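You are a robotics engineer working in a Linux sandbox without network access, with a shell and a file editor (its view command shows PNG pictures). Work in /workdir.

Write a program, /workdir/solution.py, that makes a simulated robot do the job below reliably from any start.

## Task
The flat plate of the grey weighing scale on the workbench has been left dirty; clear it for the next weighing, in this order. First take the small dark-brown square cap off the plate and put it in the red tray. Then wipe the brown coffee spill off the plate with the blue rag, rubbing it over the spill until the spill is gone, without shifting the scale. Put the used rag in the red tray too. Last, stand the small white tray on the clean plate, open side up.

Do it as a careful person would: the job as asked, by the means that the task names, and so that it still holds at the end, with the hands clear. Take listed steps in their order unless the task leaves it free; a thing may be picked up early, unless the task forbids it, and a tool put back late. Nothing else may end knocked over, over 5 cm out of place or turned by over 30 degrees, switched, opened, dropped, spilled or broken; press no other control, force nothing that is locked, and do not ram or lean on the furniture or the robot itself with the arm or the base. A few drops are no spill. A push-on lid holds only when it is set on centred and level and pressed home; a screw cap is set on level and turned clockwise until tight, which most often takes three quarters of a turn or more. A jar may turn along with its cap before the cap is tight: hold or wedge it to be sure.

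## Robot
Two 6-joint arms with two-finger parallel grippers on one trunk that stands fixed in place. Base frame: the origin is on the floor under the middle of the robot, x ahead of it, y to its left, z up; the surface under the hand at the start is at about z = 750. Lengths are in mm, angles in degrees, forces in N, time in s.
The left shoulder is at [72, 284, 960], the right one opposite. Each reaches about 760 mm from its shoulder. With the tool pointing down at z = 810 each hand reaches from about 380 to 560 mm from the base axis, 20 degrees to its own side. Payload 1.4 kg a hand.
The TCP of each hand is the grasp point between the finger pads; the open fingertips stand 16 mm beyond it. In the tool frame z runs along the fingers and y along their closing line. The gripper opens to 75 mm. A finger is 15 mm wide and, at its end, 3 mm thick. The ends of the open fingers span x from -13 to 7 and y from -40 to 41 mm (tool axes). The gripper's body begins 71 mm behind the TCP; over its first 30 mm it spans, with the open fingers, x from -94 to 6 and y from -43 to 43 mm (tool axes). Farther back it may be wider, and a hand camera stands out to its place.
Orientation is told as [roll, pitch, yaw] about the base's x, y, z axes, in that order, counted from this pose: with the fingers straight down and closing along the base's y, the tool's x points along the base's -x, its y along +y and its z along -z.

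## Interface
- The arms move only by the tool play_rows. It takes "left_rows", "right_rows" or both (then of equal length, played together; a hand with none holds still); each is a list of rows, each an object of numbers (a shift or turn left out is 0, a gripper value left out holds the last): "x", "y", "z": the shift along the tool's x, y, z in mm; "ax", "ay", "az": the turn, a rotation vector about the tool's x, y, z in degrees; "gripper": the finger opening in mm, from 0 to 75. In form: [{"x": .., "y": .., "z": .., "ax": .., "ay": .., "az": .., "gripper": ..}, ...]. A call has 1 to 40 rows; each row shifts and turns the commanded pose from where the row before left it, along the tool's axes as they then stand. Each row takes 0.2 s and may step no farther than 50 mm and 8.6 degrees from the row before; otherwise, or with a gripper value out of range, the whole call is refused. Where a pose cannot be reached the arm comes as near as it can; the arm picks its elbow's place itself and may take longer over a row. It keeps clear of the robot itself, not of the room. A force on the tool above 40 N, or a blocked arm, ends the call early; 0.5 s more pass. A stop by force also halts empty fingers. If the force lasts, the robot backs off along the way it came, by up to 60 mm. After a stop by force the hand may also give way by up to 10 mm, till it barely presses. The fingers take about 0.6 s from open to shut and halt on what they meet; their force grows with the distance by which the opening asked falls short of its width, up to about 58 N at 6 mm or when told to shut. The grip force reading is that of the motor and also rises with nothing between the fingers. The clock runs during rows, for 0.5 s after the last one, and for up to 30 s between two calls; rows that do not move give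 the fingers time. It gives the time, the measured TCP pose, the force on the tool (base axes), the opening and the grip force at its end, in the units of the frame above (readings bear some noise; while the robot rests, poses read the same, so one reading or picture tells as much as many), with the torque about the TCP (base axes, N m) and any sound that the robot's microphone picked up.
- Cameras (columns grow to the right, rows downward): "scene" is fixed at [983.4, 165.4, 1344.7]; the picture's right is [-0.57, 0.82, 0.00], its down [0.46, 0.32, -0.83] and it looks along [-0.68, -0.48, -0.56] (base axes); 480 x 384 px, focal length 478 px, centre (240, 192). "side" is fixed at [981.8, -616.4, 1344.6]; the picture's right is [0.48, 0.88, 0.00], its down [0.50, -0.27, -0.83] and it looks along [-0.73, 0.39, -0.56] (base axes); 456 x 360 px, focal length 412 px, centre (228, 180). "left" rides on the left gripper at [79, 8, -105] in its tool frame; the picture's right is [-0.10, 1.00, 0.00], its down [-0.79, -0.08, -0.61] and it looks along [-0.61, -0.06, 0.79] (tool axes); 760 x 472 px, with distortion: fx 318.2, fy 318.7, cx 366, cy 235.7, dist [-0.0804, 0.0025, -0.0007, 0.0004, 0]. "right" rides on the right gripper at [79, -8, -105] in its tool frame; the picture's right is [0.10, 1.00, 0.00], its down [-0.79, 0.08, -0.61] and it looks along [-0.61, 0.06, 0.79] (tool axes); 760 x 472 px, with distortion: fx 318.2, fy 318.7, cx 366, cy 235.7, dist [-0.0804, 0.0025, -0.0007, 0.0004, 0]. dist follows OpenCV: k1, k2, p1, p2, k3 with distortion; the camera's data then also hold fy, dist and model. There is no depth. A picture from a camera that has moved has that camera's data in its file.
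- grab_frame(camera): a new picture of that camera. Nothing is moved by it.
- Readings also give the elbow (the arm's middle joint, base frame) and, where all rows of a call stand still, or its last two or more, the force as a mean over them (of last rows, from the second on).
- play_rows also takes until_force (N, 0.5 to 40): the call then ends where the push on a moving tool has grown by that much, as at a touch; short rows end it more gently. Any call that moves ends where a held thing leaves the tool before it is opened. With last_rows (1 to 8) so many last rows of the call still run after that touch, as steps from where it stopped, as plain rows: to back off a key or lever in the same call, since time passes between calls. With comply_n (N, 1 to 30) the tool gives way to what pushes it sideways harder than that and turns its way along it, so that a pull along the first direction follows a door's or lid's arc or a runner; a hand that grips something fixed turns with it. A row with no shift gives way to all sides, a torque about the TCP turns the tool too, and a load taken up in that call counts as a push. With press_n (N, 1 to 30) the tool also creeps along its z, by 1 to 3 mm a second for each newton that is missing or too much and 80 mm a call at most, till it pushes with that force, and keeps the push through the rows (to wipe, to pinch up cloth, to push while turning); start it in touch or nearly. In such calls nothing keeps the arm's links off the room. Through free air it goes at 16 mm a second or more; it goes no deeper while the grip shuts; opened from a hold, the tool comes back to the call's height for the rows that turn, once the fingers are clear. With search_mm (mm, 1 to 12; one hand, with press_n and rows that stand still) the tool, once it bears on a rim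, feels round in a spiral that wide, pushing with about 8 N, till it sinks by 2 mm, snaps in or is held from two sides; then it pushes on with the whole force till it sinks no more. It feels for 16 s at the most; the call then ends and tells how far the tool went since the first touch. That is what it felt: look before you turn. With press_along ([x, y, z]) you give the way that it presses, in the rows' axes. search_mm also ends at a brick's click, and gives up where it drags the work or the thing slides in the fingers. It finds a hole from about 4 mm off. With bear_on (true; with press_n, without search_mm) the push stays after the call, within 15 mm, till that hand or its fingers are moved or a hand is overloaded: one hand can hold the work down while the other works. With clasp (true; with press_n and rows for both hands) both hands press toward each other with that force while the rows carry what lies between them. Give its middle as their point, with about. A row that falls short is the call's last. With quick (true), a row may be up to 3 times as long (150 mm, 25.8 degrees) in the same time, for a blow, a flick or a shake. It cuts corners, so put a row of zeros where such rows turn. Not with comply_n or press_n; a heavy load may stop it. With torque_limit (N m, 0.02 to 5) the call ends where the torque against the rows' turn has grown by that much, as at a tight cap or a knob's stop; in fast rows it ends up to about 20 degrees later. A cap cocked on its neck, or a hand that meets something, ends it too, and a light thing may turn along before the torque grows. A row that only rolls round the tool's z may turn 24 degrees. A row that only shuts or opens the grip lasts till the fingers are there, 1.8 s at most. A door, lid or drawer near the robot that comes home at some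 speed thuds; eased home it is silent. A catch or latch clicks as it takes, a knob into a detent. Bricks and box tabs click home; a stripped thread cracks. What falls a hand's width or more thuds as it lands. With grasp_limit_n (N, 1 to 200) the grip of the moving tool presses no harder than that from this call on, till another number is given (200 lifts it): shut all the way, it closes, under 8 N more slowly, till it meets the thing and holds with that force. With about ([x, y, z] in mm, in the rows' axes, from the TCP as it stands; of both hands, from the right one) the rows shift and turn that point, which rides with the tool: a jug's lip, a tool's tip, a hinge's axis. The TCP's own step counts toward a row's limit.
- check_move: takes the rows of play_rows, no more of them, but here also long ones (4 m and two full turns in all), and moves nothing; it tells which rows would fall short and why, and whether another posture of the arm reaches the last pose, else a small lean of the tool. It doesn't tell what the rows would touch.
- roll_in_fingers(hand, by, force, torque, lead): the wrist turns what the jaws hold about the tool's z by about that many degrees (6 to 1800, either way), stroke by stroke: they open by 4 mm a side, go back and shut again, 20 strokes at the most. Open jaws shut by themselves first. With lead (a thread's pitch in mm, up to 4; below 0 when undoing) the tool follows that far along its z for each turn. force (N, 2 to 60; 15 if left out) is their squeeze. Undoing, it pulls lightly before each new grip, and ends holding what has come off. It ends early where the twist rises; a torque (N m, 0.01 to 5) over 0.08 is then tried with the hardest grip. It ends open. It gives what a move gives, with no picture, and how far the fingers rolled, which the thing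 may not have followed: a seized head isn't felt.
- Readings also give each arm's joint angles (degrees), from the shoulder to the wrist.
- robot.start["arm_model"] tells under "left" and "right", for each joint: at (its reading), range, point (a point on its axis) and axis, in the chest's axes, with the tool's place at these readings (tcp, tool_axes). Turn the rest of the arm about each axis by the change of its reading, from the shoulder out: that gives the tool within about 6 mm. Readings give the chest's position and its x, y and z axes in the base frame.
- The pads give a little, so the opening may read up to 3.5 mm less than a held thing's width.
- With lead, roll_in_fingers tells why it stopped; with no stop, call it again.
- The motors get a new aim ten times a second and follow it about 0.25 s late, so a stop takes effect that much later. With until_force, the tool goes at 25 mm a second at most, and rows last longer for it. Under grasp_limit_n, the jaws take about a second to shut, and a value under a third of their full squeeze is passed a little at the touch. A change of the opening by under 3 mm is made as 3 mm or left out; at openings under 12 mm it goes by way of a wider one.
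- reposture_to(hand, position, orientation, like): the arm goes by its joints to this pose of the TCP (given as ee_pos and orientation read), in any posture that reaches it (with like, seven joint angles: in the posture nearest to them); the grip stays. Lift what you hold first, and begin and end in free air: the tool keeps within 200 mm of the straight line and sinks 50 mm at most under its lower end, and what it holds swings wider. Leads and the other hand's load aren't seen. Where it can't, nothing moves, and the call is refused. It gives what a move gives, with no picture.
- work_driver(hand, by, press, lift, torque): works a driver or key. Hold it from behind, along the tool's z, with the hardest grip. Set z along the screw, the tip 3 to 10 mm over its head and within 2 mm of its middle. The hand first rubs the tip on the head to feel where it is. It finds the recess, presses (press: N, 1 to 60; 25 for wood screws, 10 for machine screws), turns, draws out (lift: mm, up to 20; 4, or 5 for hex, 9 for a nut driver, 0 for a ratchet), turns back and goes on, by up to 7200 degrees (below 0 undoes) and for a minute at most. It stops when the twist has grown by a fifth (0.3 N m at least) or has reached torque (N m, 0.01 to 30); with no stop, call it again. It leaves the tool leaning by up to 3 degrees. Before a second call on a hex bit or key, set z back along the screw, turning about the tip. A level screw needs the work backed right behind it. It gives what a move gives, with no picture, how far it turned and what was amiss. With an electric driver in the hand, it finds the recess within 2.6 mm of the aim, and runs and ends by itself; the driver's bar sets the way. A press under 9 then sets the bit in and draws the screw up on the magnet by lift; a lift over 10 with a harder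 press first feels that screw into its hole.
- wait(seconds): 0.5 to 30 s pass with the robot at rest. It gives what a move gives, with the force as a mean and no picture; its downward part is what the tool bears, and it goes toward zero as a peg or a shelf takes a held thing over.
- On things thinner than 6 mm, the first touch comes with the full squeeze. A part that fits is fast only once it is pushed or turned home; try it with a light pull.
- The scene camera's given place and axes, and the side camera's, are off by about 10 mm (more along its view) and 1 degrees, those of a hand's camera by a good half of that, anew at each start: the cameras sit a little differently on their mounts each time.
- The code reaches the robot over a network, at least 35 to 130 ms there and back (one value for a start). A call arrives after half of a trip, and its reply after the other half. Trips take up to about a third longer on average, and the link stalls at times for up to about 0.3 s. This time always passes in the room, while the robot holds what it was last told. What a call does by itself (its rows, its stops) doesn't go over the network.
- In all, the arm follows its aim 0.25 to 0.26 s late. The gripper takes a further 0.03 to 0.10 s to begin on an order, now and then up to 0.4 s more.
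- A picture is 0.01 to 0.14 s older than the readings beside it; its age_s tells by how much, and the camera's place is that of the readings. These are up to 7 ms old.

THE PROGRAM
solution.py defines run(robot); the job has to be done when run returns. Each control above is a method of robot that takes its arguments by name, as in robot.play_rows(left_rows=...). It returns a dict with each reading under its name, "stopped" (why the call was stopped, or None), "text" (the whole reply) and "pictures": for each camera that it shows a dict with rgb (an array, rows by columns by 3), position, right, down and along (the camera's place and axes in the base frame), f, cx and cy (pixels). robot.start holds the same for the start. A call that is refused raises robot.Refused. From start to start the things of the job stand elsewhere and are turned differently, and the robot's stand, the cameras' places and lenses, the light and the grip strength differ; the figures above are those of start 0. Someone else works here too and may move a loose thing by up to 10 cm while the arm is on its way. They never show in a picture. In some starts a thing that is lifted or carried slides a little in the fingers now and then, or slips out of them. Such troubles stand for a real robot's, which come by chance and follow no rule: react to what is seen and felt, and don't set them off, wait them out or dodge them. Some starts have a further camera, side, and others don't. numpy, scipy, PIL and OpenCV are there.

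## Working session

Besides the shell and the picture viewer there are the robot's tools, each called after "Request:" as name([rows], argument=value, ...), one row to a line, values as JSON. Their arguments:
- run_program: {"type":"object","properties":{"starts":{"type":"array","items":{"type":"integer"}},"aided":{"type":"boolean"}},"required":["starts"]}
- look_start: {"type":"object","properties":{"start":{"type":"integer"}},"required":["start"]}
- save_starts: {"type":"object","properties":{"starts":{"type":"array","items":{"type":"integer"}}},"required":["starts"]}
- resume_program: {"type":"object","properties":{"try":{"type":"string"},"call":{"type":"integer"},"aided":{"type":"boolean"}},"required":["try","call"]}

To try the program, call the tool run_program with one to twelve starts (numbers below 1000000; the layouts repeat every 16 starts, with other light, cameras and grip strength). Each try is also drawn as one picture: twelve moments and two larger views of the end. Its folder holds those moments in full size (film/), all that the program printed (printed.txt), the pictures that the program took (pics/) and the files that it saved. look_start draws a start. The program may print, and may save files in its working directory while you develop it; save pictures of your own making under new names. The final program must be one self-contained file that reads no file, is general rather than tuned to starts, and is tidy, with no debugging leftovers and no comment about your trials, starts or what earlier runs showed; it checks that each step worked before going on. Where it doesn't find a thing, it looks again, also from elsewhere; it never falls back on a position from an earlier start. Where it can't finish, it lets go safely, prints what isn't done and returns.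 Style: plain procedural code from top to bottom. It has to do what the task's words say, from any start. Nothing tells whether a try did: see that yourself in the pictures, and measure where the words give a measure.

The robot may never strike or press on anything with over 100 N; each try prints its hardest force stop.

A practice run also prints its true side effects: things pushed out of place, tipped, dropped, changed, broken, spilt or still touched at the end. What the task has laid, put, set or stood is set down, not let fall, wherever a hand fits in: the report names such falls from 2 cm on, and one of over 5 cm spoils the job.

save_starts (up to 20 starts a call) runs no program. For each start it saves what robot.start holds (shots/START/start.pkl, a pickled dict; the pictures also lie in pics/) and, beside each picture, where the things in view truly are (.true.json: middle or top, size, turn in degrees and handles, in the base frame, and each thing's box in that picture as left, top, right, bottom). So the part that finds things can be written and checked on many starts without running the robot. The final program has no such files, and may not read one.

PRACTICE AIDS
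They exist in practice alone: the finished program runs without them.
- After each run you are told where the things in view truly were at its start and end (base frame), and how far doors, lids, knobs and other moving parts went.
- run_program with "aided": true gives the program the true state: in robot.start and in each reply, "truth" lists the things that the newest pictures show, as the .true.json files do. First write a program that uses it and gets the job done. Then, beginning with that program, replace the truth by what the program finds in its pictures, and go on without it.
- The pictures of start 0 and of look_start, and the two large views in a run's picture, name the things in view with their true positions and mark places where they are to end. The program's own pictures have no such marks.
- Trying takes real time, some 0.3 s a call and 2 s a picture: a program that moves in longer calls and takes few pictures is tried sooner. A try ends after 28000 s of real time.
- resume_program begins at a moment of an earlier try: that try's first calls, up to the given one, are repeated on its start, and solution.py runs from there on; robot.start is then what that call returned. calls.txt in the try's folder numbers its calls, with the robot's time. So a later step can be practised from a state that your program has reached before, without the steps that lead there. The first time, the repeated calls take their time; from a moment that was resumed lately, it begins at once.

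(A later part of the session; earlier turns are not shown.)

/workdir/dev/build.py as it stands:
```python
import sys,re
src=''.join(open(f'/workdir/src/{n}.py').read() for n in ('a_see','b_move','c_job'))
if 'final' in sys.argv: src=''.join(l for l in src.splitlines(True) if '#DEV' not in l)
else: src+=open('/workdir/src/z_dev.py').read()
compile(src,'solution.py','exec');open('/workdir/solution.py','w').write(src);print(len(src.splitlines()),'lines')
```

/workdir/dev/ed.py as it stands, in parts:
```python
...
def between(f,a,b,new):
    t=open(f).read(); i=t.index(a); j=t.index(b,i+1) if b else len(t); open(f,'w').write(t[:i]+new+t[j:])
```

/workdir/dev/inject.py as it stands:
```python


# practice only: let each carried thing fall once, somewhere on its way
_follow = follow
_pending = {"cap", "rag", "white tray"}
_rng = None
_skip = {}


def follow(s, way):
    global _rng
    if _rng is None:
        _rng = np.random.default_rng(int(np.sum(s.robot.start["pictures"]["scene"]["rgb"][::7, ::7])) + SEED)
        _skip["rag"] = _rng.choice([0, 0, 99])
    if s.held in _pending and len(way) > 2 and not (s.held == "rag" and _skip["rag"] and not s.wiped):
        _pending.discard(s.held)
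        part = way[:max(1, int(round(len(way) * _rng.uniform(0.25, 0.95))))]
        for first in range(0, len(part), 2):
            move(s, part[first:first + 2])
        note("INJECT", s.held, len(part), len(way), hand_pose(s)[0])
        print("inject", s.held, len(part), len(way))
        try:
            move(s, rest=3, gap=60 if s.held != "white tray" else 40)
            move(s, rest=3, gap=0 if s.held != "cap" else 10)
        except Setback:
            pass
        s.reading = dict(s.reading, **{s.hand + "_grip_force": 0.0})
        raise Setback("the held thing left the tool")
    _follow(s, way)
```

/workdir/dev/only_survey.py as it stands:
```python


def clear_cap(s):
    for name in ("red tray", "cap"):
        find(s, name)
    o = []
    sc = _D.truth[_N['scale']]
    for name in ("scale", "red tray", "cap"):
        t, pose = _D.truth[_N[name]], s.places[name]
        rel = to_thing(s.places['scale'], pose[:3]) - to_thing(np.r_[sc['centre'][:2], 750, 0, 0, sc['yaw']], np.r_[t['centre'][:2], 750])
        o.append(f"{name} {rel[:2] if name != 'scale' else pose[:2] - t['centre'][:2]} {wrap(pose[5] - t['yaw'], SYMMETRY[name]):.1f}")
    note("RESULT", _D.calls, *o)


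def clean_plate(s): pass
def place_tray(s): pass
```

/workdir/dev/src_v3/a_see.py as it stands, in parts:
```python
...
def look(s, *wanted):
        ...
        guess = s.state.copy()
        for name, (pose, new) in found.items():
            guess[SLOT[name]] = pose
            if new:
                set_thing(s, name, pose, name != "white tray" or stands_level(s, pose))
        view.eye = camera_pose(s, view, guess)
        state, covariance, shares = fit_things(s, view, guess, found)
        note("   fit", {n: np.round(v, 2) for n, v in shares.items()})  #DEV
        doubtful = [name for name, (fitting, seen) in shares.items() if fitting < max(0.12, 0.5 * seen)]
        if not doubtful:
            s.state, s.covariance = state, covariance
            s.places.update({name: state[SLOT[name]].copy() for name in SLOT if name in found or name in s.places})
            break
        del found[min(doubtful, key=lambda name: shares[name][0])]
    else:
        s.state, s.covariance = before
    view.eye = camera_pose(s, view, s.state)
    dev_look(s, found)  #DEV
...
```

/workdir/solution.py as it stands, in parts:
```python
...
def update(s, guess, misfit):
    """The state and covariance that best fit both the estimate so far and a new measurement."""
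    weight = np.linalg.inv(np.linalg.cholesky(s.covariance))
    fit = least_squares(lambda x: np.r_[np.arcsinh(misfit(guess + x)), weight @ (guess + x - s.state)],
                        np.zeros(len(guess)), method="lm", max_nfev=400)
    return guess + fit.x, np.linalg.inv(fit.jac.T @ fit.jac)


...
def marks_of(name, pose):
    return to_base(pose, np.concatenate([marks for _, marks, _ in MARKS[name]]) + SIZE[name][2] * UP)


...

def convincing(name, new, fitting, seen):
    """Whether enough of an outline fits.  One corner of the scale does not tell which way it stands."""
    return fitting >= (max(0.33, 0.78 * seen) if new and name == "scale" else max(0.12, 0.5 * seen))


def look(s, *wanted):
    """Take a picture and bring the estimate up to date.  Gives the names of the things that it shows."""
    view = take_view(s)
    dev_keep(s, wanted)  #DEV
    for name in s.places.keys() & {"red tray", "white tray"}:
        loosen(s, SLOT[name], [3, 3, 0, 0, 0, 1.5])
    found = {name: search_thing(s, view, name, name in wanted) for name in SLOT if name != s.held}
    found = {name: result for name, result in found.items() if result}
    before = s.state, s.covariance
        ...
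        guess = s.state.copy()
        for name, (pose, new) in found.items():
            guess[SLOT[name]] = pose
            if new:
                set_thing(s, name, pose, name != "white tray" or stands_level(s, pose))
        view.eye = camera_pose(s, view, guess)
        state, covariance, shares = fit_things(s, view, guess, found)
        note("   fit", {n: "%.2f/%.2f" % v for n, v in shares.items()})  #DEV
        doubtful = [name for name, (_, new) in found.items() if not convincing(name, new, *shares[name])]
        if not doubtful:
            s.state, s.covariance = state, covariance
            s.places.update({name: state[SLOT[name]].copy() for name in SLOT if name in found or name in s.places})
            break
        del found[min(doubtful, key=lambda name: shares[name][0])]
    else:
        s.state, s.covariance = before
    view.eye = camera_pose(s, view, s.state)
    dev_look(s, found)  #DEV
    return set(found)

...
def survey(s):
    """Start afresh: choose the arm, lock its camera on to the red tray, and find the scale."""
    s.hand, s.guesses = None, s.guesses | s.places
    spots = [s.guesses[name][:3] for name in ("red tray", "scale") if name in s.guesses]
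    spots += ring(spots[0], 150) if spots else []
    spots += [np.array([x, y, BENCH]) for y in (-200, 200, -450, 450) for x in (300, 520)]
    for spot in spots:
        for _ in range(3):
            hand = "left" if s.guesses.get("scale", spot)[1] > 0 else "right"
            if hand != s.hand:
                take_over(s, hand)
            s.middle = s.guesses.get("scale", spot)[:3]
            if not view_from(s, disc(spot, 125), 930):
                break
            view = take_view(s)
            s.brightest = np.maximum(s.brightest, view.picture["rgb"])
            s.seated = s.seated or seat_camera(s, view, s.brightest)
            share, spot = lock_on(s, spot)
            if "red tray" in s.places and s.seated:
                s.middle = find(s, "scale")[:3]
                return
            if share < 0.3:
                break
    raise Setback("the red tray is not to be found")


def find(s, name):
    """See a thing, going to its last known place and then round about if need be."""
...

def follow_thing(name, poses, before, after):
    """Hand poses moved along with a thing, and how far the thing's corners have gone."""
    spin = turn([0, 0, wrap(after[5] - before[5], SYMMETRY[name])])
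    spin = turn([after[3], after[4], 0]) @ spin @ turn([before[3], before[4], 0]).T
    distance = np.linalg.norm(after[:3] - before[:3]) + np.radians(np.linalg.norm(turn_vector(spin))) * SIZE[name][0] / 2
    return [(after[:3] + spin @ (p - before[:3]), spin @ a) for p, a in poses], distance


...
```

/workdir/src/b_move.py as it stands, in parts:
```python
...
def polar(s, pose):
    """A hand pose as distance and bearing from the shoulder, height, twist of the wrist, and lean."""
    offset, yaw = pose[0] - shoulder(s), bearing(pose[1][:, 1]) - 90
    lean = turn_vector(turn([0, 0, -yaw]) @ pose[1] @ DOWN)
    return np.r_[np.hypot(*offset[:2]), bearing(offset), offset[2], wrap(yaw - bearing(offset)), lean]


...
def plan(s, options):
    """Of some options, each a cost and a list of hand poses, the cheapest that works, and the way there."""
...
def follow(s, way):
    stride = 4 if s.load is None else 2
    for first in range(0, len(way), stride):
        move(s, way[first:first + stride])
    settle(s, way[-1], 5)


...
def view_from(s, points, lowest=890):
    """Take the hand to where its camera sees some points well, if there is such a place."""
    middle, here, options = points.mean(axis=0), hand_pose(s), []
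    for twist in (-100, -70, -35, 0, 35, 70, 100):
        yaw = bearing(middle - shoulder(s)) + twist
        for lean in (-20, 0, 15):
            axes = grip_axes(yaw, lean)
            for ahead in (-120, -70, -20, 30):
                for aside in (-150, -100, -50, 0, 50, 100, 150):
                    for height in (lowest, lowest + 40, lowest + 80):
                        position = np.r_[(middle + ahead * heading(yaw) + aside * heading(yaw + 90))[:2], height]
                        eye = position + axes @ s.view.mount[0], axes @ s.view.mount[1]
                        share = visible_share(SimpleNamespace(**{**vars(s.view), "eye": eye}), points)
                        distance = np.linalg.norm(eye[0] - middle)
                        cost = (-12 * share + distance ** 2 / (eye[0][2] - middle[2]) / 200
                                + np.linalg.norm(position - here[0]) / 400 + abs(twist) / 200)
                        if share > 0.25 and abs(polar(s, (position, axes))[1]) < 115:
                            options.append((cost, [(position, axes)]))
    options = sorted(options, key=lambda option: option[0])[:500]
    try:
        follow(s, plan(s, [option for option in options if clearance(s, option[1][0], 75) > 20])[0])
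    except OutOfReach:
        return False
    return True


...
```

Request:
run_program(starts=[1,17,33,49,65,81,2,18,34,50], aided=true)

```text
start 1: the program ran to its end; ended at 35 s after 26 calls; force stops 0; side effects: none; picture: runs/022_start1/film.png
truly, at the start (base frame, mm): square bottle cap middle [205.0, 300.0, 781.0], turned 61.0 degrees; reject tray middle [247.0, 124.0, 767.0], turned -48.0 degrees; cleaning rag middle [375.0, 245.0, 751.0], its own corners [[261.0, 242.0, 751.0], [374.0, 134.0, 751.0], [485.0, 245.0, 753.0], [371.0, 354.0, 751.0]], 100% lying open; weighing tray middle [55.0, 501.0, 760.0], turned -7.0 degrees; kitchen scale pan top [204.0, 345.0, 768.0], turned -45.0 degrees; kitchen scale middle [191.0, 332.0, 759.0], turned -45.0 degrees; kitchen scale tare button middle [169.0, 233.0, 769.0], slid to -0.0 (shut 0.0, open 2.0); middle press air lever middle [145.0, 614.0, 794.0], turned to 0.0 degrees (shut 90.0, open 0.0); wand stem middle [483.0, 574.0, 763.0], turned 20.0 degrees; wand stem middle [458.0, 616.0, 763.0], turned -68.0 degrees; parts tray middle [488.0, 615.0, 762.0], turned -48.0 degrees; wand stem middle [452.0, 645.0, 763.0], turned -61.0 degrees; wand stem middle [514.0, 631.0, 763.0], turned 39.0 degrees; right press trigger middle [583.0, 192.0, 785.0], slid to -0.0 (shut 0.0, open 3.0); hex key middle [375.0, 714.0, 752.0], turned 35.0 degrees; tip tray middle [661.0, 541.0, 757.0], turned 45.0 degrees
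truly, at the end (base frame, mm): square bottle cap middle [205.0, 300.0, 781.0], turned 61.0 degrees; reject tray middle [247.0, 124.0, 767.0], turned -48.0 degrees; cleaning rag middle [375.0, 245.0, 751.0], its own corners [[261.0, 242.0, 751.0], [374.0, 134.0, 751.0], [485.0, 245.0, 753.0], [371.0, 354.0, 751.0]], 100% lying open; weighing tray middle [55.0, 501.0, 760.0], turned -7.0 degrees; kitchen scale pan top [204.0, 345.0, 768.0], turned -45.0 degrees; kitchen scale tare button middle [169.0, 233.0, 769.0], slid to -0.0 (shut 0.0, open 2.0); kitchen scale middle [191.0, 332.0, 759.0], turned -45.0 degrees; staking pin middle [563.0, 265.0, 796.0], slid to -0.0 (shut 0.0, open 6.0); right press trigger middle [583.0, 192.0, 785.0], slid to -0.0 (shut 0.0, open 3.0)
truly, parts that move: kitchen scale tare button slides from 0 (shut) to 2 (open) mm: -0 at the start, -0 to -0 on the way, -0 at the end; middle press air lever turns from 90 (shut) to 0 (open) degrees: 0 at the start, 0 to 0 on the way, 0 at the end; right press trigger slides from 0 (shut) to 3 (open) mm: -0 at the start, -0 to -0 on the way, -0 at the end; staking pin slides from 0 (shut) to 6 (open) mm: -0 at the start, -0 to -0 on the way, -0 at the end
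Done: cap and rag are in the red tray, and the white tray stands on the clean plate.

start 17: the program ran to its end; ended at 19 s after 13 calls; force stops 0; side effects: none; picture: runs/022_start17/film.png
truly, at the start (base frame, mm): square bottle cap middle [205.0, 300.0, 781.0], turned 61.0 degrees; reject tray middle [247.0, 124.0, 767.0], turned -48.0 degrees; cleaning rag middle [375.0, 245.0, 751.0], its own corners [[261.0, 242.0, 751.0], [374.0, 134.0, 751.0], [485.0, 245.0, 753.0], [371.0, 354.0, 751.0]], 100% lying open; weighing tray middle [55.0, 501.0, 760.0], turned -7.0 degrees; kitchen scale pan top [204.0, 345.0, 768.0], turned -45.0 degrees; kitchen scale middle [191.0, 332.0, 759.0], turned -45.0 degrees; kitchen scale tare button middle [169.0, 233.0, 769.0], slid to -0.0 (shut 0.0, open 2.0); middle press air lever middle [145.0, 614.0, 794.0], turned to 0.0 degrees (shut 90.0, open 0.0); wand stem middle [483.0, 574.0, 763.0], turned 20.0 degrees
truly, at the end (base frame, mm): square bottle cap middle [205.0, 300.0, 781.0], turned 61.0 degrees; reject tray middle [247.0, 124.0, 767.0], turned -48.0 degrees; cleaning rag middle [375.0, 245.0, 751.0], its own corners [[261.0, 242.0, 751.0], [374.0, 134.0, 751.0], [485.0, 245.0, 753.0], [371.0, 354.0, 751.0]], 100% lying open; weighing tray middle [55.0, 501.0, 760.0], turned -7.0 degrees; kitchen scale pan top [204.0, 345.0, 768.0], turned -45.0 degrees; kitchen scale tare button middle [169.0, 233.0, 769.0], slid to -0.0 (shut 0.0, open 2.0); kitchen scale middle [191.0, 332.0, 759.0], turned -45.0 degrees; staking pin middle [563.0, 265.0, 796.0], slid to -0.0 (shut 0.0, open 6.0); right press trigger middle [583.0, 192.0, 785.0], slid to -0.0 (shut 0.0, open 3.0); middle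 press air lever middle [145.0, 614.0, 794.0], turned to 0.0 degrees (shut 90.0, open 0.0); wand stem middle [483.0, 574.0, 763.0], turned 20.0 degrees
truly, parts that move: kitchen scale tare button slides from 0 (shut) to 2 (open) mm: -0 at the start, -0 to -0 on the way, -0 at the end; middle press air lever turns from 90 (shut) to 0 (open) degrees: 0 at the start, 0 to 0 on the way, 0 at the end; right press trigger slides from 0 (shut) to 3 (open) mm: -0 at the start, -0 to -0 on the way, -0 at the end; staking pin slides from 0 (shut) to 6 (open) mm: -0 at the start, -0 to -0 on the way, -0 at the end
Done: cap and rag are in the red tray, and the white tray stands on the clean plate.

start 33: the program ran to its end; ended at 479 s after 310 calls; force stops 0; side effects: none; picture: runs/022_start33/film.png
truly, at the start (base frame, mm): square bottle cap middle [205.0, 300.0, 781.0], turned 61.0 degrees; reject tray middle [247.0, 124.0, 767.0], turned -48.0 degrees; cleaning rag middle [375.0, 245.0, 751.0], its own corners [[261.0, 242.0, 751.0], [374.0, 134.0, 751.0], [485.0, 245.0, 753.0], [371.0, 354.0, 751.0]], 100% lying open; weighing tray middle [55.0, 501.0, 760.0], turned -7.0 degrees; kitchen scale pan top [204.0, 345.0, 768.0], turned -45.0 degrees; kitchen scale middle [191.0, 332.0, 759.0], turned -45.0 degrees; kitchen scale tare button middle [169.0, 233.0, 769.0], slid to -0.0 (shut 0.0, open 2.0); middle press air lever middle [145.0, 614.0, 794.0], turned to 0.0 degrees (shut 90.0, open 0.0); wand stem middle [483.0, 574.0, 763.0], turned 20.0 degrees; right press trigger middle [583.0, 192.0, 785.0], slid to -0.0 (shut 0.0, open 3.0); wand stem middle [458.0, 616.0, 763.0], turned -68.0 degrees; parts tray middle [488.0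, 615.0, 762.0], turned -48.0 degrees; wand stem middle [452.0, 645.0, 763.0], turned -61.0 degrees; wand stem middle [514.0, 631.0, 763.0], turned 39.0 degrees; hex key middle [375.0, 714.0, 752.0], turned 35.0 degrees
truly, at the end (base frame, mm): square bottle cap middle [205.0, 300.0, 781.0], turned 61.0 degrees; reject tray middle [247.0, 124.0, 767.0], turned -48.0 degrees; cleaning rag middle [375.0, 245.0, 751.0], its own corners [[261.0, 242.0, 751.0], [374.0, 134.0, 751.0], [485.0, 245.0, 753.0], [371.0, 354.0, 751.0]], 100% lying open; weighing tray middle [55.0, 501.0, 760.0], turned -7.0 degrees; kitchen scale pan top [204.0, 345.0, 768.0], turned -45.0 degrees; kitchen scale tare button middle [169.0, 233.0, 769.0], slid to -0.0 (shut 0.0, open 2.0); kitchen scale middle [191.0, 332.0, 759.0], turned -45.0 degrees; right press trigger middle [583.0, 192.0, 785.0], slid to -0.0 (shut 0.0, open 3.0); staking pin middle [563.0, 265.0, 796.0], slid to -0.0 (shut 0.0, open 6.0)
truly, parts that move: kitchen scale tare button slides from 0 (shut) to 2 (open) mm: -0 at the start, -0 to -0 on the way, -0 at the end; middle press air lever turns from 90 (shut) to 0 (open) degrees: 0 at the start, 0 to 0 on the way, 0 at the end; right press trigger slides from 0 (shut) to 3 (open) mm: -0 at the start, -0 to -0 on the way, -0 at the end; staking pin slides from 0 (shut) to 6 (open) mm: -0 at the start, -0 to -0 on the way, -0 at the end
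Setback while trying to find the scale: the scale is not to be found
Setback while trying to find the scale: the scale is not to be found
Setback while trying to find the scale: the scale is not to be found
Setback while trying to find the scale: the scale is not to be found
Setback while trying to find the scale: the scale is not to be found
Not done: find the scale; put the cap in the red tray; wipe the plate and put the rag in the red tray; stand the white tray on the plate

start 49: the program ran to its end; ended at 36 s after 27 calls; force stops 0; side effects: none; picture: runs/022_start49/film.png
truly, at the start (base frame, mm): square bottle cap middle [205.0, 300.0, 781.0], turned 61.0 degrees; reject tray middle [247.0, 124.0, 767.0], turned -48.0 degrees; cleaning rag middle [375.0, 245.0, 751.0], its own corners [[261.0, 242.0, 751.0], [374.0, 134.0, 751.0], [485.0, 245.0, 753.0], [371.0, 354.0, 751.0]], 100% lying open; weighing tray middle [55.0, 501.0, 760.0], turned -7.0 degrees; kitchen scale pan top [204.0, 345.0, 768.0], turned -45.0 degrees; kitchen scale middle [191.0, 332.0, 759.0], turned -45.0 degrees; kitchen scale tare button middle [169.0, 233.0, 769.0], slid to -0.0 (shut 0.0, open 2.0); middle press air lever middle [145.0, 614.0, 794.0], turned to 0.0 degrees (shut 90.0, open 0.0); wand stem middle [483.0, 574.0, 763.0], turned 20.0 degrees; wand stem middle [458.0, 616.0, 763.0], turned -68.0 degrees; staking pin middle [563.0, 265.0, 796.0], slid to -0.0 (shut 0.0, open 6.0); parts tray middle [488.0, 615.0, 762.0], turned -48.0 degrees; wand stem middle [452.0, 645.0, 763.0], turned -61.0 degrees; wand stem middle [514.0, 631.0, 763.0], turned 39.0 degrees; hex key middle [375.0, 714.0, 752.0], turned 35.0 degrees; right press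 trigger middle [583.0, 192.0, 785.0], slid to -0.0 (shut 0.0, open 3.0)
truly, at the end (base frame, mm): square bottle cap middle [205.0, 300.0, 781.0], turned 61.0 degrees; reject tray middle [247.0, 124.0, 767.0], turned -48.0 degrees; cleaning rag middle [375.0, 245.0, 751.0], its own corners [[261.0, 242.0, 751.0], [374.0, 134.0, 751.0], [485.0, 245.0, 753.0], [371.0, 354.0, 751.0]], 100% lying open; weighing tray middle [55.0, 501.0, 760.0], turned -7.0 degrees; kitchen scale pan top [204.0, 345.0, 768.0], turned -45.0 degrees; kitchen scale tare button middle [169.0, 233.0, 769.0], slid to -0.0 (shut 0.0, open 2.0); kitchen scale middle [191.0, 332.0, 759.0], turned -45.0 degrees; staking pin middle [563.0, 265.0, 796.0], slid to -0.0 (shut 0.0, open 6.0); right press trigger middle [583.0, 192.0, 785.0], slid to -0.0 (shut 0.0, open 3.0)
truly, parts that move: kitchen scale tare button slides from 0 (shut) to 2 (open) mm: -0 at the start, -0 to -0 on the way, -0 at the end; middle press air lever turns from 90 (shut) to 0 (open) degrees: 0 at the start, 0 to 0 on the way, 0 at the end; staking pin slides from 0 (shut) to 6 (open) mm: -0 at the start, -0 to -0 on the way, -0 at the end; right press trigger slides from 0 (shut) to 3 (open) mm: -0 at the start, -0 to -0 on the way, -0 at the end
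Done: cap and rag are in the red tray, and the white tray stands on the clean plate.

start 65: the program ran to its end; ended at 38 s after 28 calls; force stops 0; side effects: none; picture: runs/022_start65/film.png
truly, at the start (base frame, mm): square bottle cap middle [205.0, 300.0, 781.0], turned 61.0 degrees; reject tray middle [247.0, 124.0, 767.0], turned -48.0 degrees; cleaning rag middle [375.0, 245.0, 751.0], its own corners [[261.0, 242.0, 751.0], [374.0, 134.0, 751.0], [485.0, 245.0, 753.0], [371.0, 354.0, 751.0]], 100% lying open; weighing tray middle [55.0, 501.0, 760.0], turned -7.0 degrees; kitchen scale pan top [204.0, 345.0, 768.0], turned -45.0 degrees; kitchen scale middle [191.0, 332.0, 759.0], turned -45.0 degrees; kitchen scale tare button middle [169.0, 233.0, 769.0], slid to -0.0 (shut 0.0, open 2.0); middle press air lever middle [145.0, 614.0, 794.0], turned to 0.0 degrees (shut 90.0, open 0.0); wand stem middle [483.0, 574.0, 763.0], turned 20.0 degrees; wand stem middle [458.0, 616.0, 763.0], turned -68.0 degrees; parts tray middle [488.0, 615.0, 762.0], turned -48.0 degrees; wand stem middle [452.0, 645.0, 763.0], turned -61.0 degrees; right press trigger middle [583.0, 192.0, 785.0], slid to -0.0 (shut 0.0, open 3.0); wand stem middle [514.0, 631.0, 763.0], turned 39.0 degrees; hex key middle [375.0, 714.0, 752.0], turned 35.0 degrees
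truly, at the end (base frame, mm): square bottle cap middle [205.0, 300.0, 781.0], turned 61.0 degrees; reject tray middle [247.0, 124.0, 767.0], turned -48.0 degrees; cleaning rag middle [375.0, 245.0, 751.0], its own corners [[261.0, 242.0, 751.0], [374.0, 134.0, 751.0], [485.0, 245.0, 753.0], [371.0, 354.0, 751.0]], 100% lying open; weighing tray middle [55.0, 501.0, 760.0], turned -7.0 degrees; kitchen scale pan top [204.0, 345.0, 768.0], turned -45.0 degrees; kitchen scale tare button middle [169.0, 233.0, 769.0], slid to -0.0 (shut 0.0, open 2.0); kitchen scale middle [191.0, 332.0, 759.0], turned -45.0 degrees; right press trigger middle [583.0, 192.0, 785.0], slid to -0.0 (shut 0.0, open 3.0); staking pin middle [563.0, 265.0, 796.0], slid to -0.0 (shut 0.0, open 6.0); staking pin middle [657.0, 170.0, 796.0], slid to -0.0 (shut 0.0, open 6.0)
truly, parts that move: kitchen scale tare button slides from 0 (shut) to 2 (open) mm: -0 at the start, -0 to -0 on the way, -0 at the end; middle press air lever turns from 90 (shut) to 0 (open) degrees: 0 at the start, 0 to 0 on the way, 0 at the end; right press trigger slides from 0 (shut) to 3 (open) mm: -0 at the start, -0 to -0 on the way, -0 at the end; staking pin slides from 0 (shut) to 6 (open) mm: -0 at the start, -0 to -0 on the way, -0 at the end
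Done: cap and rag are in the red tray, and the white tray stands on the clean plate.

start 81: the program ran to its end; ended at 37 s after 26 calls; force stops 0; side effects: none; picture: runs/022_start81/film.png
truly, at the start (base frame, mm): square bottle cap middle [205.0, 300.0, 781.0], turned 61.0 degrees; reject tray middle [247.0, 124.0, 767.0], turned -48.0 degrees; cleaning rag middle [375.0, 245.0, 751.0], its own corners [[261.0, 242.0, 751.0], [374.0, 134.0, 751.0], [485.0, 245.0, 753.0], [371.0, 354.0, 751.0]], 100% lying open; weighing tray middle [55.0, 501.0, 760.0], turned -7.0 degrees; kitchen scale pan top [204.0, 345.0, 768.0], turned -45.0 degrees; kitchen scale middle [191.0, 332.0, 759.0], turned -45.0 degrees; kitchen scale tare button middle [169.0, 233.0, 769.0], slid to -0.0 (shut 0.0, open 2.0); middle press air lever middle [145.0, 614.0, 794.0], turned to 0.0 degrees (shut 90.0, open 0.0); right press trigger middle [583.0, 192.0, 785.0], slid to -0.0 (shut 0.0, open 3.0); wand stem middle [483.0, 574.0, 763.0], turned 20.0 degrees; wand stem middle [458.0, 616.0, 763.0], turned -68.0 degrees
truly, at the end (base frame, mm): square bottle cap middle [205.0, 300.0, 781.0], turned 61.0 degrees; reject tray middle [247.0, 124.0, 767.0], turned -48.0 degrees; cleaning rag middle [375.0, 245.0, 751.0], its own corners [[261.0, 242.0, 751.0], [374.0, 134.0, 751.0], [485.0, 245.0, 753.0], [371.0, 354.0, 751.0]], 100% lying open; weighing tray middle [55.0, 501.0, 760.0], turned -7.0 degrees; kitchen scale pan top [204.0, 345.0, 768.0], turned -45.0 degrees; kitchen scale tare button middle [169.0, 233.0, 769.0], slid to -0.0 (shut 0.0, open 2.0); kitchen scale middle [191.0, 332.0, 759.0], turned -45.0 degrees; staking pin middle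 [563.0, 265.0, 796.0], slid to -0.0 (shut 0.0, open 6.0); right press trigger middle [583.0, 192.0, 785.0], slid to -0.0 (shut 0.0, open 3.0); staking pin middle [657.0, 170.0, 796.0], slid to -0.0 (shut 0.0, open 6.0)
truly, parts that move: kitchen scale tare button slides from 0 (shut) to 2 (open) mm: -0 at the start, -0 to -0 on the way, -0 at the end; middle press air lever turns from 90 (shut) to 0 (open) degrees: 0 at the start, 0 to 0 on the way, 0 at the end; right press trigger slides from 0 (shut) to 3 (open) mm: -0 at the start, -0 to -0 on the way, -0 at the end; staking pin slides from 0 (shut) to 6 (open) mm: -0 at the start, -0 to -0 on the way, -0 at the end
Done: cap and rag are in the red tray, and the white tray stands on the clean plate.

start 2: the program ran to its end; ended at 18 s after 11 calls; force stops 0; side effects: none; picture: runs/022_start2/film.png
truly, at the start (base frame, mm): square bottle cap middle [365.0, -314.0, 781.0], turned -4.0 degrees; reject tray middle [220.0, -235.0, 767.0], turned -180.0 degrees; cleaning rag middle [208.0, -388.0, 751.0], its own corners [[287.0, -306.0, 751.0], [130.0, -309.0, 751.0], [131.0, -466.0, 753.0], [288.0, -463.0, 751.0]], 100% lying open; weighing tray middle [620.0, -405.0, 760.0], turned 49.0 degrees; kitchen scale pan top [400.0, -338.0, 768.0], turned -180.0 degrees; kitchen scale tare button middle [345.0, -234.0, 769.0], slid to -0.0 (shut 0.0, open 2.0); kitchen scale middle [400.0, -320.0, 759.0], turned -180.0 degrees; staking pin middle [89.0, -535.0, 796.0], slid to -0.0 (shut 0.0, open 6.0); right press trigger middle [23.0, -498.0, 785.0], slid to -0.0 (shut 0.0, open 3.0)
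truly, at the end (base frame, mm): square bottle cap middle [365.0, -314.0, 781.0], turned -4.0 degrees; reject tray middle [220.0, -235.0, 767.0], turned -180.0 degrees; cleaning rag middle [208.0, -388.0, 751.0], its own corners [[287.0, -306.0, 751.0], [130.0, -309.0, 751.0], [131.0, -466.0, 753.0], [288.0, -463.0, 751.0]], 100% lying open; weighing tray middle [620.0, -405.0, 760.0], turned 49.0 degrees; kitchen scale pan top [400.0, -338.0, 768.0], turned -180.0 degrees; kitchen scale tare button middle [345.0, -234.0, 769.0], slid to -0.0 (shut 0.0, open 2.0); kitchen scale middle [400.0, -320.0, 759.0], turned -180.0 degrees; middle press air lever middle [632.0, -486.0, 794.0], turned to 0.0 degrees (shut 90.0, open 0.0); right press trigger middle [23.0, -498.0, 785.0], slid to -0.0 (shut 0.0, open 3.0)
truly, parts that move: kitchen scale tare button slides from 0 (shut) to 2 (open) mm: -0 at the start, -0 to -0 on the way, -0 at the end; staking pin slides from 0 (shut) to 6 (open) mm: -0 at the start, -0 to -0 on the way, -0 at the end; right press trigger slides from 0 (shut) to 3 (open) mm: -0 at the start, -0 to -0 on the way, -0 at the end; middle press air lever turns from 90 (shut) to 0 (open) degrees: 0 at the start, 0 to 0 on the way, 0 at the end
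Done: cap and rag are in the red tray, and the white tray stands on the clean plate.

start 18: the program ran to its end; ended at 25 s after 18 calls; force stops 0; side effects: none; picture: runs/022_start18/film.png
truly, at the start (base frame, mm): square bottle cap middle [365.0, -314.0, 781.0], turned -4.0 degrees; reject tray middle [220.0, -235.0, 767.0], turned 180.0 degrees; cleaning rag middle [207.0, -388.0, 751.0], its own corners [[287.0, -306.0, 751.0], [130.0, -309.0, 751.0], [130.0, -466.0, 753.0], [288.0, -463.0, 751.0]], 100% lying open; weighing tray middle [620.0, -405.0, 760.0], turned 49.0 degrees; kitchen scale pan top [400.0, -338.0, 768.0], turned 180.0 degrees; kitchen scale tare button middle [345.0, -234.0, 769.0], slid to -0.0 (shut 0.0, open 2.0); kitchen scale middle [400.0, -320.0, 759.0], turned 180.0 degrees; right press trigger middle [23.0, -498.0, 785.0], slid to -0.0 (shut 0.0, open 3.0); middle press air lever middle [632.0, -487.0, 794.0], turned to 0.0 degrees (shut 90.0, open 0.0)
truly, at the end (base frame, mm): square bottle cap middle [365.0, -314.0, 781.0], turned -4.0 degrees; reject tray middle [220.0, -235.0, 767.0], turned 180.0 degrees; cleaning rag middle [207.0, -388.0, 751.0], its own corners [[287.0, -306.0, 751.0], [130.0, -309.0, 751.0], [130.0, -466.0, 753.0], [288.0, -463.0, 751.0]], 100% lying open; weighing tray middle [620.0, -405.0, 760.0], turned 49.0 degrees; kitchen scale pan top [400.0, -338.0, 768.0], turned 180.0 degrees; kitchen scale middle [400.0, -320.0, 759.0], turned 180.0 degrees; kitchen scale tare button middle [345.0, -234.0, 769.0], slid to -0.0 (shut 0.0, open 2.0); middle press air lever middle [632.0, -487.0, 794.0], turned to 0.0 degrees (shut 90.0, open 0.0); right press trigger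 middle [23.0, -498.0, 785.0], slid to -0.0 (shut 0.0, open 3.0); wand stem middle [364.0, -698.0, 763.0], turned -115.0 degrees
truly, parts that move: kitchen scale tare button slides from 0 (shut) to 2 (open) mm: -0 at the start, -0 to -0 on the way, -0 at the end; right press trigger slides from 0 (shut) to 3 (open) mm: -0 at the start, -0 to -0 on the way, -0 at the end; middle press air lever turns from 90 (shut) to 0 (open) degrees: 0 at the start, 0 to 0 on the way, 0 at the end; staking pin slides from 0 (shut) to 6 (open) mm: -0 at the start, -0 to -0 on the way, -0 at the end
Done: cap and rag are in the red tray, and the white tray stands on the clean plate.

start 34: the program ran to its end; ended at 14 s after 10 calls; force stops 0; side effects: none; picture: runs/022_start34/film.png
truly, at the start (base frame, mm): square bottle cap middle [365.0, -314.0, 781.0], turned -4.0 degrees; reject tray middle [220.0, -235.0, 767.0], turned -180.0 degrees; cleaning rag middle [208.0, -388.0, 751.0], its own corners [[287.0, -306.0, 751.0], [130.0, -309.0, 751.0], [131.0, -466.0, 753.0], [288.0, -463.0, 751.0]], 100% lying open; weighing tray middle [620.0, -405.0, 760.0], turned 49.0 degrees; kitchen scale pan top [400.0, -338.0, 768.0], turned -180.0 degrees; kitchen scale tare button middle [345.0, -234.0, 769.0], slid to -0.0 (shut 0.0, open 2.0); kitchen scale middle [400.0, -320.0, 759.0], turned -180.0 degrees; staking pin middle [89.0, -535.0, 796.0], slid to -0.0 (shut 0.0, open 6.0); right press trigger middle [23.0, -498.0, 785.0], slid to -0.0 (shut 0.0, open 3.0); wand stem middle [364.0, -697.0, 763.0], turned -115.0 degrees; wand stem middle [412.0, -710.0, 763.0], turned 157.0 degrees; middle press air lever middle [632.0, -486.0, 794.0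], turned to 0.0 degrees (shut 90.0, open 0.0)
truly, at the end (base frame, mm): square bottle cap middle [365.0, -314.0, 781.0], turned -4.0 degrees; reject tray middle [220.0, -235.0, 767.0], turned -180.0 degrees; cleaning rag middle [208.0, -388.0, 751.0], its own corners [[287.0, -306.0, 751.0], [130.0, -309.0, 751.0], [131.0, -466.0, 753.0], [288.0, -463.0, 751.0]], 100% lying open; weighing tray middle [620.0, -405.0, 760.0], turned 49.0 degrees; kitchen scale pan top [400.0, -338.0, 768.0], turned -180.0 degrees; kitchen scale middle [400.0, -320.0, 759.0], turned -180.0 degrees; kitchen scale tare button middle [345.0, -234.0, 769.0], slid to -0.0 (shut 0.0, open 2.0); right press trigger middle [23.0, -498.0, 785.0], slid to -0.0 (shut 0.0, open 3.0); wand stem middle [364.0, -697.0, 763.0], turned -115.0 degrees; middle press air lever middle [632.0, -486.0, 794.0], turned to 0.0 degrees (shut 90.0, open 0.0); wand stem middle [412.0, -710.0, 763.0], turned 157.0 degrees; parts tray middle [390.0, -730.0, 762.0], turned 177.0 degrees; wand stem middle [437.0, -726.0, 763.0], turned 164.0 degrees; wand stem middle [383.0, -760.0, 763.0], turned -96.0 degrees; flocked tip middle [222.0, -780.0, 757.0], turned 71.0 degrees
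truly, parts that move: kitchen scale tare button slides from 0 (shut) to 2 (open) mm: -0 at the start, -0 to -0 on the way, -0 at the end; staking pin slides from 0 (shut) to 6 (open) mm: -0 at the start, -0 to -0 on the way, -0 at the end; right press trigger slides from 0 (shut) to 3 (open) mm: -0 at the start, -0 to -0 on the way, -0 at the end; middle press air lever turns from 90 (shut) to 0 (open) degrees: 0 at the start, 0 to 0 on the way, 0 at the end
Done: cap and rag are in the red tray, and the white tray stands on the clean plate.

start 50: the program ran to its end; ended at 16 s after 11 calls; force stops 0; side effects: none; picture: runs/022_start50/film.png
truly, at the start (base frame, mm): square bottle cap middle [365.0, -314.0, 781.0], turned -4.0 degrees; reject tray middle [220.0, -235.0, 767.0], turned -180.0 degrees; cleaning rag middle [208.0, -388.0, 751.0], its own corners [[287.0, -306.0, 751.0], [130.0, -309.0, 751.0], [131.0, -466.0, 753.0], [288.0, -463.0, 751.0]], 100% lying open; weighing tray middle [620.0, -405.0, 760.0], turned 49.0 degrees; kitchen scale pan top [400.0, -338.0, 768.0], turned -180.0 degrees; kitchen scale tare button middle [345.0, -234.0, 769.0], slid to -0.0 (shut 0.0, open 2.0); kitchen scale middle [400.0, -320.0, 759.0], turned -180.0 degrees; staking pin middle [89.0, -535.0, 796.0], slid to -0.0 (shut 0.0, open 6.0); right press trigger middle [23.0, -498.0, 785.0], slid to -0.0 (shut 0.0, open 3.0)
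truly, at the end (base frame, mm): square bottle cap middle [365.0, -314.0, 781.0], turned -4.0 degrees; reject tray middle [220.0, -235.0, 767.0], turned -180.0 degrees; cleaning rag middle [208.0, -388.0, 751.0], its own corners [[287.0, -306.0, 751.0], [130.0, -309.0, 751.0], [131.0, -466.0, 753.0], [288.0, -463.0, 751.0]], 100% lying open; weighing tray middle [620.0, -405.0, 760.0], turned 49.0 degrees; kitchen scale pan top [400.0, -338.0, 768.0], turned -180.0 degrees; kitchen scale tare button middle [345.0, -234.0, 769.0], slid to -0.0 (shut 0.0, open 2.0); kitchen scale middle [400.0, -320.0, 759.0], turned -180.0 degrees; middle press air lever middle [632.0, -486.0, 794.0], turned to 0.0 degrees (shut 90.0, open 0.0); right press trigger middle [23.0, -498.0, 785.0], slid to -0.0 (shut 0.0, open 3.0)
truly, parts that move: kitchen scale tare button slides from 0 (shut) to 2 (open) mm: -0 at the start, -0 to -0 on the way, -0 at the end; staking pin slides from 0 (shut) to 6 (open) mm: -0 at the start, -0 to -0 on the way, -0 at the end; right press trigger slides from 0 (shut) to 3 (open) mm: -0 at the start, -0 to -0 on the way, -0 at the end; middle press air lever turns from 90 (shut) to 0 (open) degrees: 0 at the start, 0 to 0 on the way, 0 at the end
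Done: cap and rag are in the red tray, and the white tray stands on the clean plate.
```

```bash
cd /workdir; grep -H RESULT runs/022*/log.txt | sed 's/runs.//; s/log.txt//'; for r in 33 1 65; do echo == $r; sed -n 1,400p runs/022_start$r/log.txt | grep "^guess\|wide scale\|  fit\|look\|move\|!!!" | awk '/move/{m=$0;next} /wide/{if(m)print substr(m,1,75);m=""} {print substr($0,1,90)}' | sed 's/  */ /g' | head -$([ $r = 33 ] && echo 62 || echo 22); done
```

```text
022_start1/:RESULT 26 scale [4.6 2.9] -0.9 red tray [ 1.2 -2.1] -1.3 cap [-3.7  1.8] -5.0
022_start17/:RESULT 13 scale [7.  2.2] -1.8 red tray [ 0.7 -2.2] -2.3 cap [-2.5  3.8] -7.0
022_start18/:RESULT 18 scale [0.6 0.7] 0.1 red tray [-0.2 -0.1] -0.1 cap [-1.  -2.8] 0.0
022_start2/:RESULT 11 scale [ 5.8 -1.1] 3.5 red tray [-0.3 -0.8] 3.1 cap [ 1.8 -3.8] 0.0
022_start34/:RESULT 10 scale [-3.9  4.5] 3.8 red tray [0.3 0.4] 4.0 cap [-0.6 -2.4] 4.0
022_start49/:RESULT 27 scale [4.7 0.3] -0.9 red tray [ 1.2 -2. ] -1.5 cap [-2.7  3.3] 1.0
022_start50/:RESULT 11 scale [6.9 0.6] 3.7 red tray [-0.2 -0.6] 3.3 cap [ 0.5 -3.1] 0.0
022_start65/:RESULT 28 scale [7.6 0.5] -0.9 red tray [ 0.6 -3. ] -1.7 cap [-2.6  1.9] -5.0
022_start81/:RESULT 26 scale [4.9 1.7] -0.5 red tray [ 0.9 -3.3] -1.0 cap [-1.3  0.6] -5.0
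== 33
guess red tray 0.81655127 [255. 115. 750. 0. 0. 132.]
guess scale 0.3308662 [199. 339. 750. 0. 0. 312.]
guess spill 0.9793356 [223. 347. 768. 0. 0. 0.]
guess white tray 0.8628454 [ 55. 499. 750. 0. 0. 174.]
guess rag 0.8232519 [371. 243. 750. 0. 0. 42.]
 [6] 11.4 move [233.6 234.5 970.8] [-57.2 0.4 -20. -0.1] off [-2.6 -1.
 wide scale 0.16 0.17 [275.5 279.5 750. 0. 0. 264. ]
 fit {'red tray': '0.85/0.95'}
 [8] look ['red tray'] dq [ 0.2 0.3 0. -1.4 -1. 3. -0.3] tcp err [ 3.6 -3.2 10.6] m
 [11] 21.1 move [264.9 310.1 929.3] [13.2 0.6 0.2 0. ] off [ 0.8 -2.8 
 wide scale 0.16 0.17 [202.5 375.5 750. 0. 0. 219. ]
 fit {'red tray': '0.66/0.71'}
 [12] look ['red tray'] dq [ 0.1 -1.6 0. -2.7 0.2 3.1 3.3] tcp err [6.5 0.2 9.3] mou
 [15] 25.4 move [332.3 193.8 889.6] [31.4 -0.4 0. -0. ] off [-2.6 2. 
 wide scale 0.23 0.17 [207. 338. 750. 0. 0. 315.]
 fit {'scale': '0.23/0.24', 'red tray': '0.56/0.56'}
 fit {'red tray': '0.56/0.56'}
 [16] look ['red tray'] dq [-0.2 0.3 0. -3.2 0.3 2.8 2.5] tcp err [ 7.9 -4.6 1.3] 
 [21] 33.8 move [177.6 391.9 930.5] [64.4 0.4 15.6 0.1] off [ 1.8 1.2 -
 wide scale 0.19 0.17 [181. 339. 750. 0. 0. 312.]
 fit {'scale': '0.25/0.26'}
 [22] look [] dq [-0.2 0.3 0. -3.2 0.3 2.8 2.5] tcp err [-8.6 10. -1.2] mount [ 0.
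 [26] 40.9 move [245.3 212.8 971.6] [14.4 -0.3 -0.8 0. ] off [-1.1 2. -
 wide scale 0.17 0.17 [204. 367. 750. 0. 0. 225.]
 fit {'scale': '0.15/0.32', 'red tray': '0.76/0.84'}
 fit {'red tray': '0.76/0.84'}
 [27] look ['red tray'] dq [ 0.1 0.2 0. -3. -0.1 3.1 2.5] tcp err [ 4.1 -5.1 3.6] 
 [31] 48.7 move [190.8 458. 889.1] [-0.9 1.1 15.4 0.1] off [ 1.6 -1.5 
 wide scale 0.15 0.17 [180.5 343. 750. 0. 0. 315. ]
 [32] look [] dq [ 0.1 0.2 0. -3. -0.1 3.1 2.5] tcp err [-4.9 10.7 -0.8] mount [ 0.
 [36] 56.0 move [272. 329.5 930.7] [-97.5 0.5 -0.3 -0. ] off [ 0.2 2
 wide scale 0.14 0.17 [206. 341. 750. 0. 0. 312.]
 fit {'red tray': '0.58/0.90'}
 [37] look ['red tray'] dq [-0.6 0.8 0. -3.5 1.2 2. 1.8] tcp err [1.3 0.7 7.8] mou
 [42] 66.9 move [160.7 388.8 931. ] [65.4 0.2 15.5 0. ] off [ 1.6 1.3 -
 wide scale 0.17 0.17 [186.5 332.5 750. 0. 0. 315. ]
 [43] look [] dq [-0.6 0.8 0. -3.5 1.2 2. 1.8] tcp err [-8.7 7.8 2.4] mount [ 0.
 [46] 73.9 move [367.2 166.9 971.8] [ 0.6 -0.2 -21. 0. ] off [-3.4 2
 wide scale 0.17 0.17 [535.5 457. 750. 0. 0. 234. ]
 fit {'scale': '0.12/0.33', 'red tray': '0.23/0.23'}
 fit {'red tray': '0.23/0.23'}
 [47] look ['red tray'] dq [-0.4 0.9 0. -3.2 1.1 1.7 2.7] tcp err [ 1.1 -5.7 5.7] 
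 [51] 81.8 move [290.1 410.2 930.5] [-23.6 0.2 0.1 0. ] off [ 0.1 -1
 wide scale 0.17 0.17 [187.5 334. 750. 0. 0. 315. ]
 fit {'scale': '0.20/0.31', 'red tray': '0.50/0.58'}
 fit {'red tray': '0.52/0.58'}
 [52] look ['red tray'] dq [-0.7 0.4 0. -3.3 1.2 1.4 3.2] tcp err [-1.2 1.7 5.7] 
 [56] 90.7 move [250.7 -11.7 970.4] [ 8.5 -1. -20.5 0.2] off [-1.6 3
 wide scale 0.04 0.19 [410.5 54.5 750. 0. 0. 225. ]
 [57] look [] dq [-0.7 0.4 0. -3.3 1.2 1.4 3.2] tcp err [ 1. -11.6 8. ] mount [
 [63] 100.9 move [222.7 375.2 930.6] [-86.7 -0.1 14.8 -0. ] off [ 0.2 
 wide scale 0.09 0.17 [196.5 329.5 750. 0. 0. 318. ]
 fit {'red tray': '0.21/0.21'}
 [64] look ['red tray'] dq [-0.7 0.3 0. -2.8 1.2 1.5 3.2] tcp err [-1.9 -1.2 6.3] 
 [68] 107.9 move [218.9 35.3 889.4] [-88.7 0. -19.9 -0. ] off [-1.2 
 wide scale 0.15 0.17 [218. 312. 750. 0. 0. 297.]
 fit {'red tray': '0.42/0.42'}
 [69] look ['red tray'] dq [-0.8 1. 0. -2.1 0.6 1.3 3.4] tcp err [ 1.1 -5.8 -1.2] 
!!!!! the scale is not to be found
 [75] 119.5 move [256.1 175.3 928.5] [57.7 0.4 15.1 0.1] off [-2.9 -0.2 
 wide scale 0.23 0.17 [197.5 346.5 750. 0. 0. 312. ]
 fit {'scale': '0.27/0.27', 'red tray': '0.85/0.85'}
== 1
guess red tray 0.85418475 [255. 135. 750. 0. 0. 132.]
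guess scale 0.34537593 [195. 343. 750. 0. 0. 318.]
guess spill 0.9304746 [203. 371. 768. 0. 0. 0.]
guess white tray 0.42238578 [511. 271. 750. 0. 0. 138.]
guess rag 0.87810457 [359. 223. 750. 0. 0. 42.]
 [7] 11.3 move [223.7 249.5 930.9] [-58. 0.1 0.1 0. ] off [ 0.8 1.
 wide scale 0.15 0.17 [445.5 326. 750. 0. 0. 357. ]
 fit {'red tray': '0.77/0.87'}
 [9] look ['red tray'] dq [ 0.2 -1. 0. -0.2 -1.2 0.7 0.1] tcp err [ 1.4 -3.4 -0.1] m
 [12] 21.7 move [184.1 476. 968. ] [-28.4 1.4 0.4 0. ] off [ 1.4 -2
 wide scale 0.2 0.17 [186. 332.5 750. 0. 0. 312. ]
 fit {'scale': '0.26/0.30', 'red tray': '0.26/0.26'}
 fit {'red tray': '0.24/0.24'}
 [13] look ['red tray'] dq [ 0.1 -1.5 0. 0.1 -1.2 0.5 2. ] tcp err [-0.1 2.2 0.6] 
 [16] 26.3 move [283. 362.9 969.5] [ 0.6 -0.6 0.1 -0. ] off [0.8 2.5 0.5
 wide scale 0.12 0.17 [195. 331.5 750. 0. 0. 312. ]
 fit {'red tray': '0.55/0.58'}
 [17] look ['red tray'] dq [ 0.3 -2.3 0. 0.2 -0.8 1.3 2.3] tcp err [1.7 0.3 3. ] mou
 [19] 28.9 move [303.3 365.9 970.9] [23.2 0.1 -0.3 -0. ] off [-2.5 1.6 -
 wide scale 0.15 0.17 [199. 334.5 750. 0. 0. 315. ]
 [20] look [] dq [ 0.3 -2.3 0. 0.2 -0.8 1.3 2.3] tcp err [2.2 0.6 3.5] mount [ 0.1 
 [23] 33.7 move [313.8 142.9 891.5] [62.2 -1.4 0.5 -0. ] off [-2.3 1.9 -
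== 65
guess red tray 0.7808294 [240. 120. 750. 0. 0. 126.]
guess scale 0.33472785 [196. 316. 750. 0. 0. 318.]
guess spill 0.7921331 [204. 348. 768. 0. 0. 0.]
guess white tray 0.70679176 [ 40. 492. 750. 0. 0. 174.]
guess rag 0.94365996 [360. 228. 750. 0. 0. 42.]
 [7] 11.9 move [220.1 237.6 970.6] [-58.4 0.3 -20. -0. ] off [-0.9 0.
 wide scale 0.15 0.17 [274. 278. 750. 0. 0. 264.]
 fit {'red tray': '0.90/0.95'}
 [9] look ['red tray'] dq [ 0.5 0.7 0. -1.8 -1.1 3.3 -0.4] tcp err [ 5.6 -4.5 10.6] m
 [13] 23.2 move [232.2 357.5 888.3] [ 0.2 0.1 15.3 0. ] off [0.2 0.1 1.7
 wide scale 0.16 0.17 [191. 339.5 750. 0. 0. 312. ]
 fit {'red tray': '0.42/0.71'}
 [14] look ['red tray'] dq [ 0.3 -1.1 0. -3.8 1.5 3.2 2.7] tcp err [11.1 5.1 4.7] 
 [17] 27.5 move [294.4 294.4 973.8] [13.2 -0.7 -1.2 0. ] off [-0.3 0.7 -
 wide scale 0.16 0.17 [212. 374. 750. 0. 0. 222.]
 fit {'red tray': '0.61/0.63'}
 [18] look ['red tray'] dq [ 0.5 -0.9 0. -3.7 1. 3.1 3. ] tcp err [ 7.4 -1.4 8.8] 
 [21] 31.4 move [282.9 283.4 885.5] [ 3.4 0.2 16.2 0. ] off [0.6 1.1 4.5
 wide scale 0.21 0.22 [209. 335.5 750. 0. 0. 315. ]
 fit {'red tray': '0.94/0.94'}
 [22] look ['red tray'] dq [ 0.5 -0.3 0. -2.6 -0.5 2.9 3.5] tcp err [ 9.6 -2.6 1.4] 
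 [25] 36.0 move [299.3 113.7 932.6] [62.1 -1.5 -0.5 0. ] off [-3.1 2.4 -
```

```bash
cd /workdir && python3 - <<'E'
import sys; sys.path.insert(0,'dev'); from ed import *
between(A,'def convincing(','def look(s','')
sub(A,'''        doubtful = [name for name, (_, new) in found.items() if not convincing(name, new, *shares[name])]
''','''        doubtful = [name for name, (fitting, seen) in shares.items() if fitting < max(0.12, 0.5 * seen)]
''')
sub(A,'''            s.state, s.covariance = state, covariance
            s.places.update(''','''            s.state, s.covariance, s.shares = state, covariance, shares
            s.places.update(''')
sub(C,'''s.middle = find(s, "scale")[:3]''','''s.middle = find_scale(s)[:3]''')
sub(C,'''def follow_thing(''','''def find_scale(s):
    """One corner does not tell which way the scale stands, so look again from where more of it is seen."""
    for lowest in (890, 910, 930):
        scale = find(s, "scale")
        fitting, seen = s.shares["scale"]
        if fitting > max(0.33, 0.78 * seen):
            return scale
        view_from(s, marks_of("scale", scale), lowest)
        s.guesses["scale"] = s.places.pop("scale")
    return find(s, "scale")


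def follow_thing(''')
between(B,'''                        cost = (-12 * share''','''    try:
        follow(s, plan(s, [option''','''                        cost = (distance ** 2 / (eye[0][2] - middle[2]) / 200
                                + np.linalg.norm(position - here[0]) / 400 + abs(twist) / 200)
                        if share > 0.25 and abs(polar(s, (position, axes))[1]) < 115:
                            options.append((share, cost, [(position, axes)]))
    most = max([0.5] + [share for share, _, _ in options])
    options = sorted([(cost - 12 * share / most, poses) for share, cost, poses in options], key=lambda option: option[0])[:500]
''')
E
python3 dev/build.py && cat dev/only_survey.py >> solution.py; sed -n '/^def view_from/,/^def disc/p' src/b_move.py
```

```text
1441 lines
def view_from(s, points, lowest=890):
    """Take the hand to where its camera sees some points well, if there is such a place."""
    middle, here, options = points.mean(axis=0), hand_pose(s), []
    for twist in (-100, -70, -35, 0, 35, 70, 100):
        yaw = bearing(middle - shoulder(s)) + twist
        for lean in (-20, 0, 15):
            axes = grip_axes(yaw, lean)
            for ahead in (-120, -70, -20, 30):
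                for aside in (-150, -100, -50, 0, 50, 100, 150):
                    for height in (lowest, lowest + 40, lowest + 80):
                        position = np.r_[(middle + ahead * heading(yaw) + aside * heading(yaw + 90))[:2], height]
                        eye = position + axes @ s.view.mount[0], axes @ s.view.mount[1]
                        share = visible_share(SimpleNamespace(**{**vars(s.view), "eye": eye}), points)
                        distance = np.linalg.norm(eye[0] - middle)
                        cost = (distance ** 2 / (eye[0][2] - middle[2]) / 200
                                + np.linalg.norm(position - here[0]) / 400 + abs(twist) / 200)
                        if share > 0.25 and abs(polar(s, (position, axes))[1]) < 115:
                            options.append((share, cost, [(position, axes)]))
    most = max([0.5] + [share for share, _, _ in options])
    options = sorted([(cost - 12 * share / most, poses) for share, cost, poses in options], key=lambda option: option[0])[:500]
    try:
        follow(s, plan(s, [option for option in options if clearance(s, option[1][0], 75) > 20])[0])
    except OutOfReach:
        return False
    return True


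def disc(middle, radius):
```

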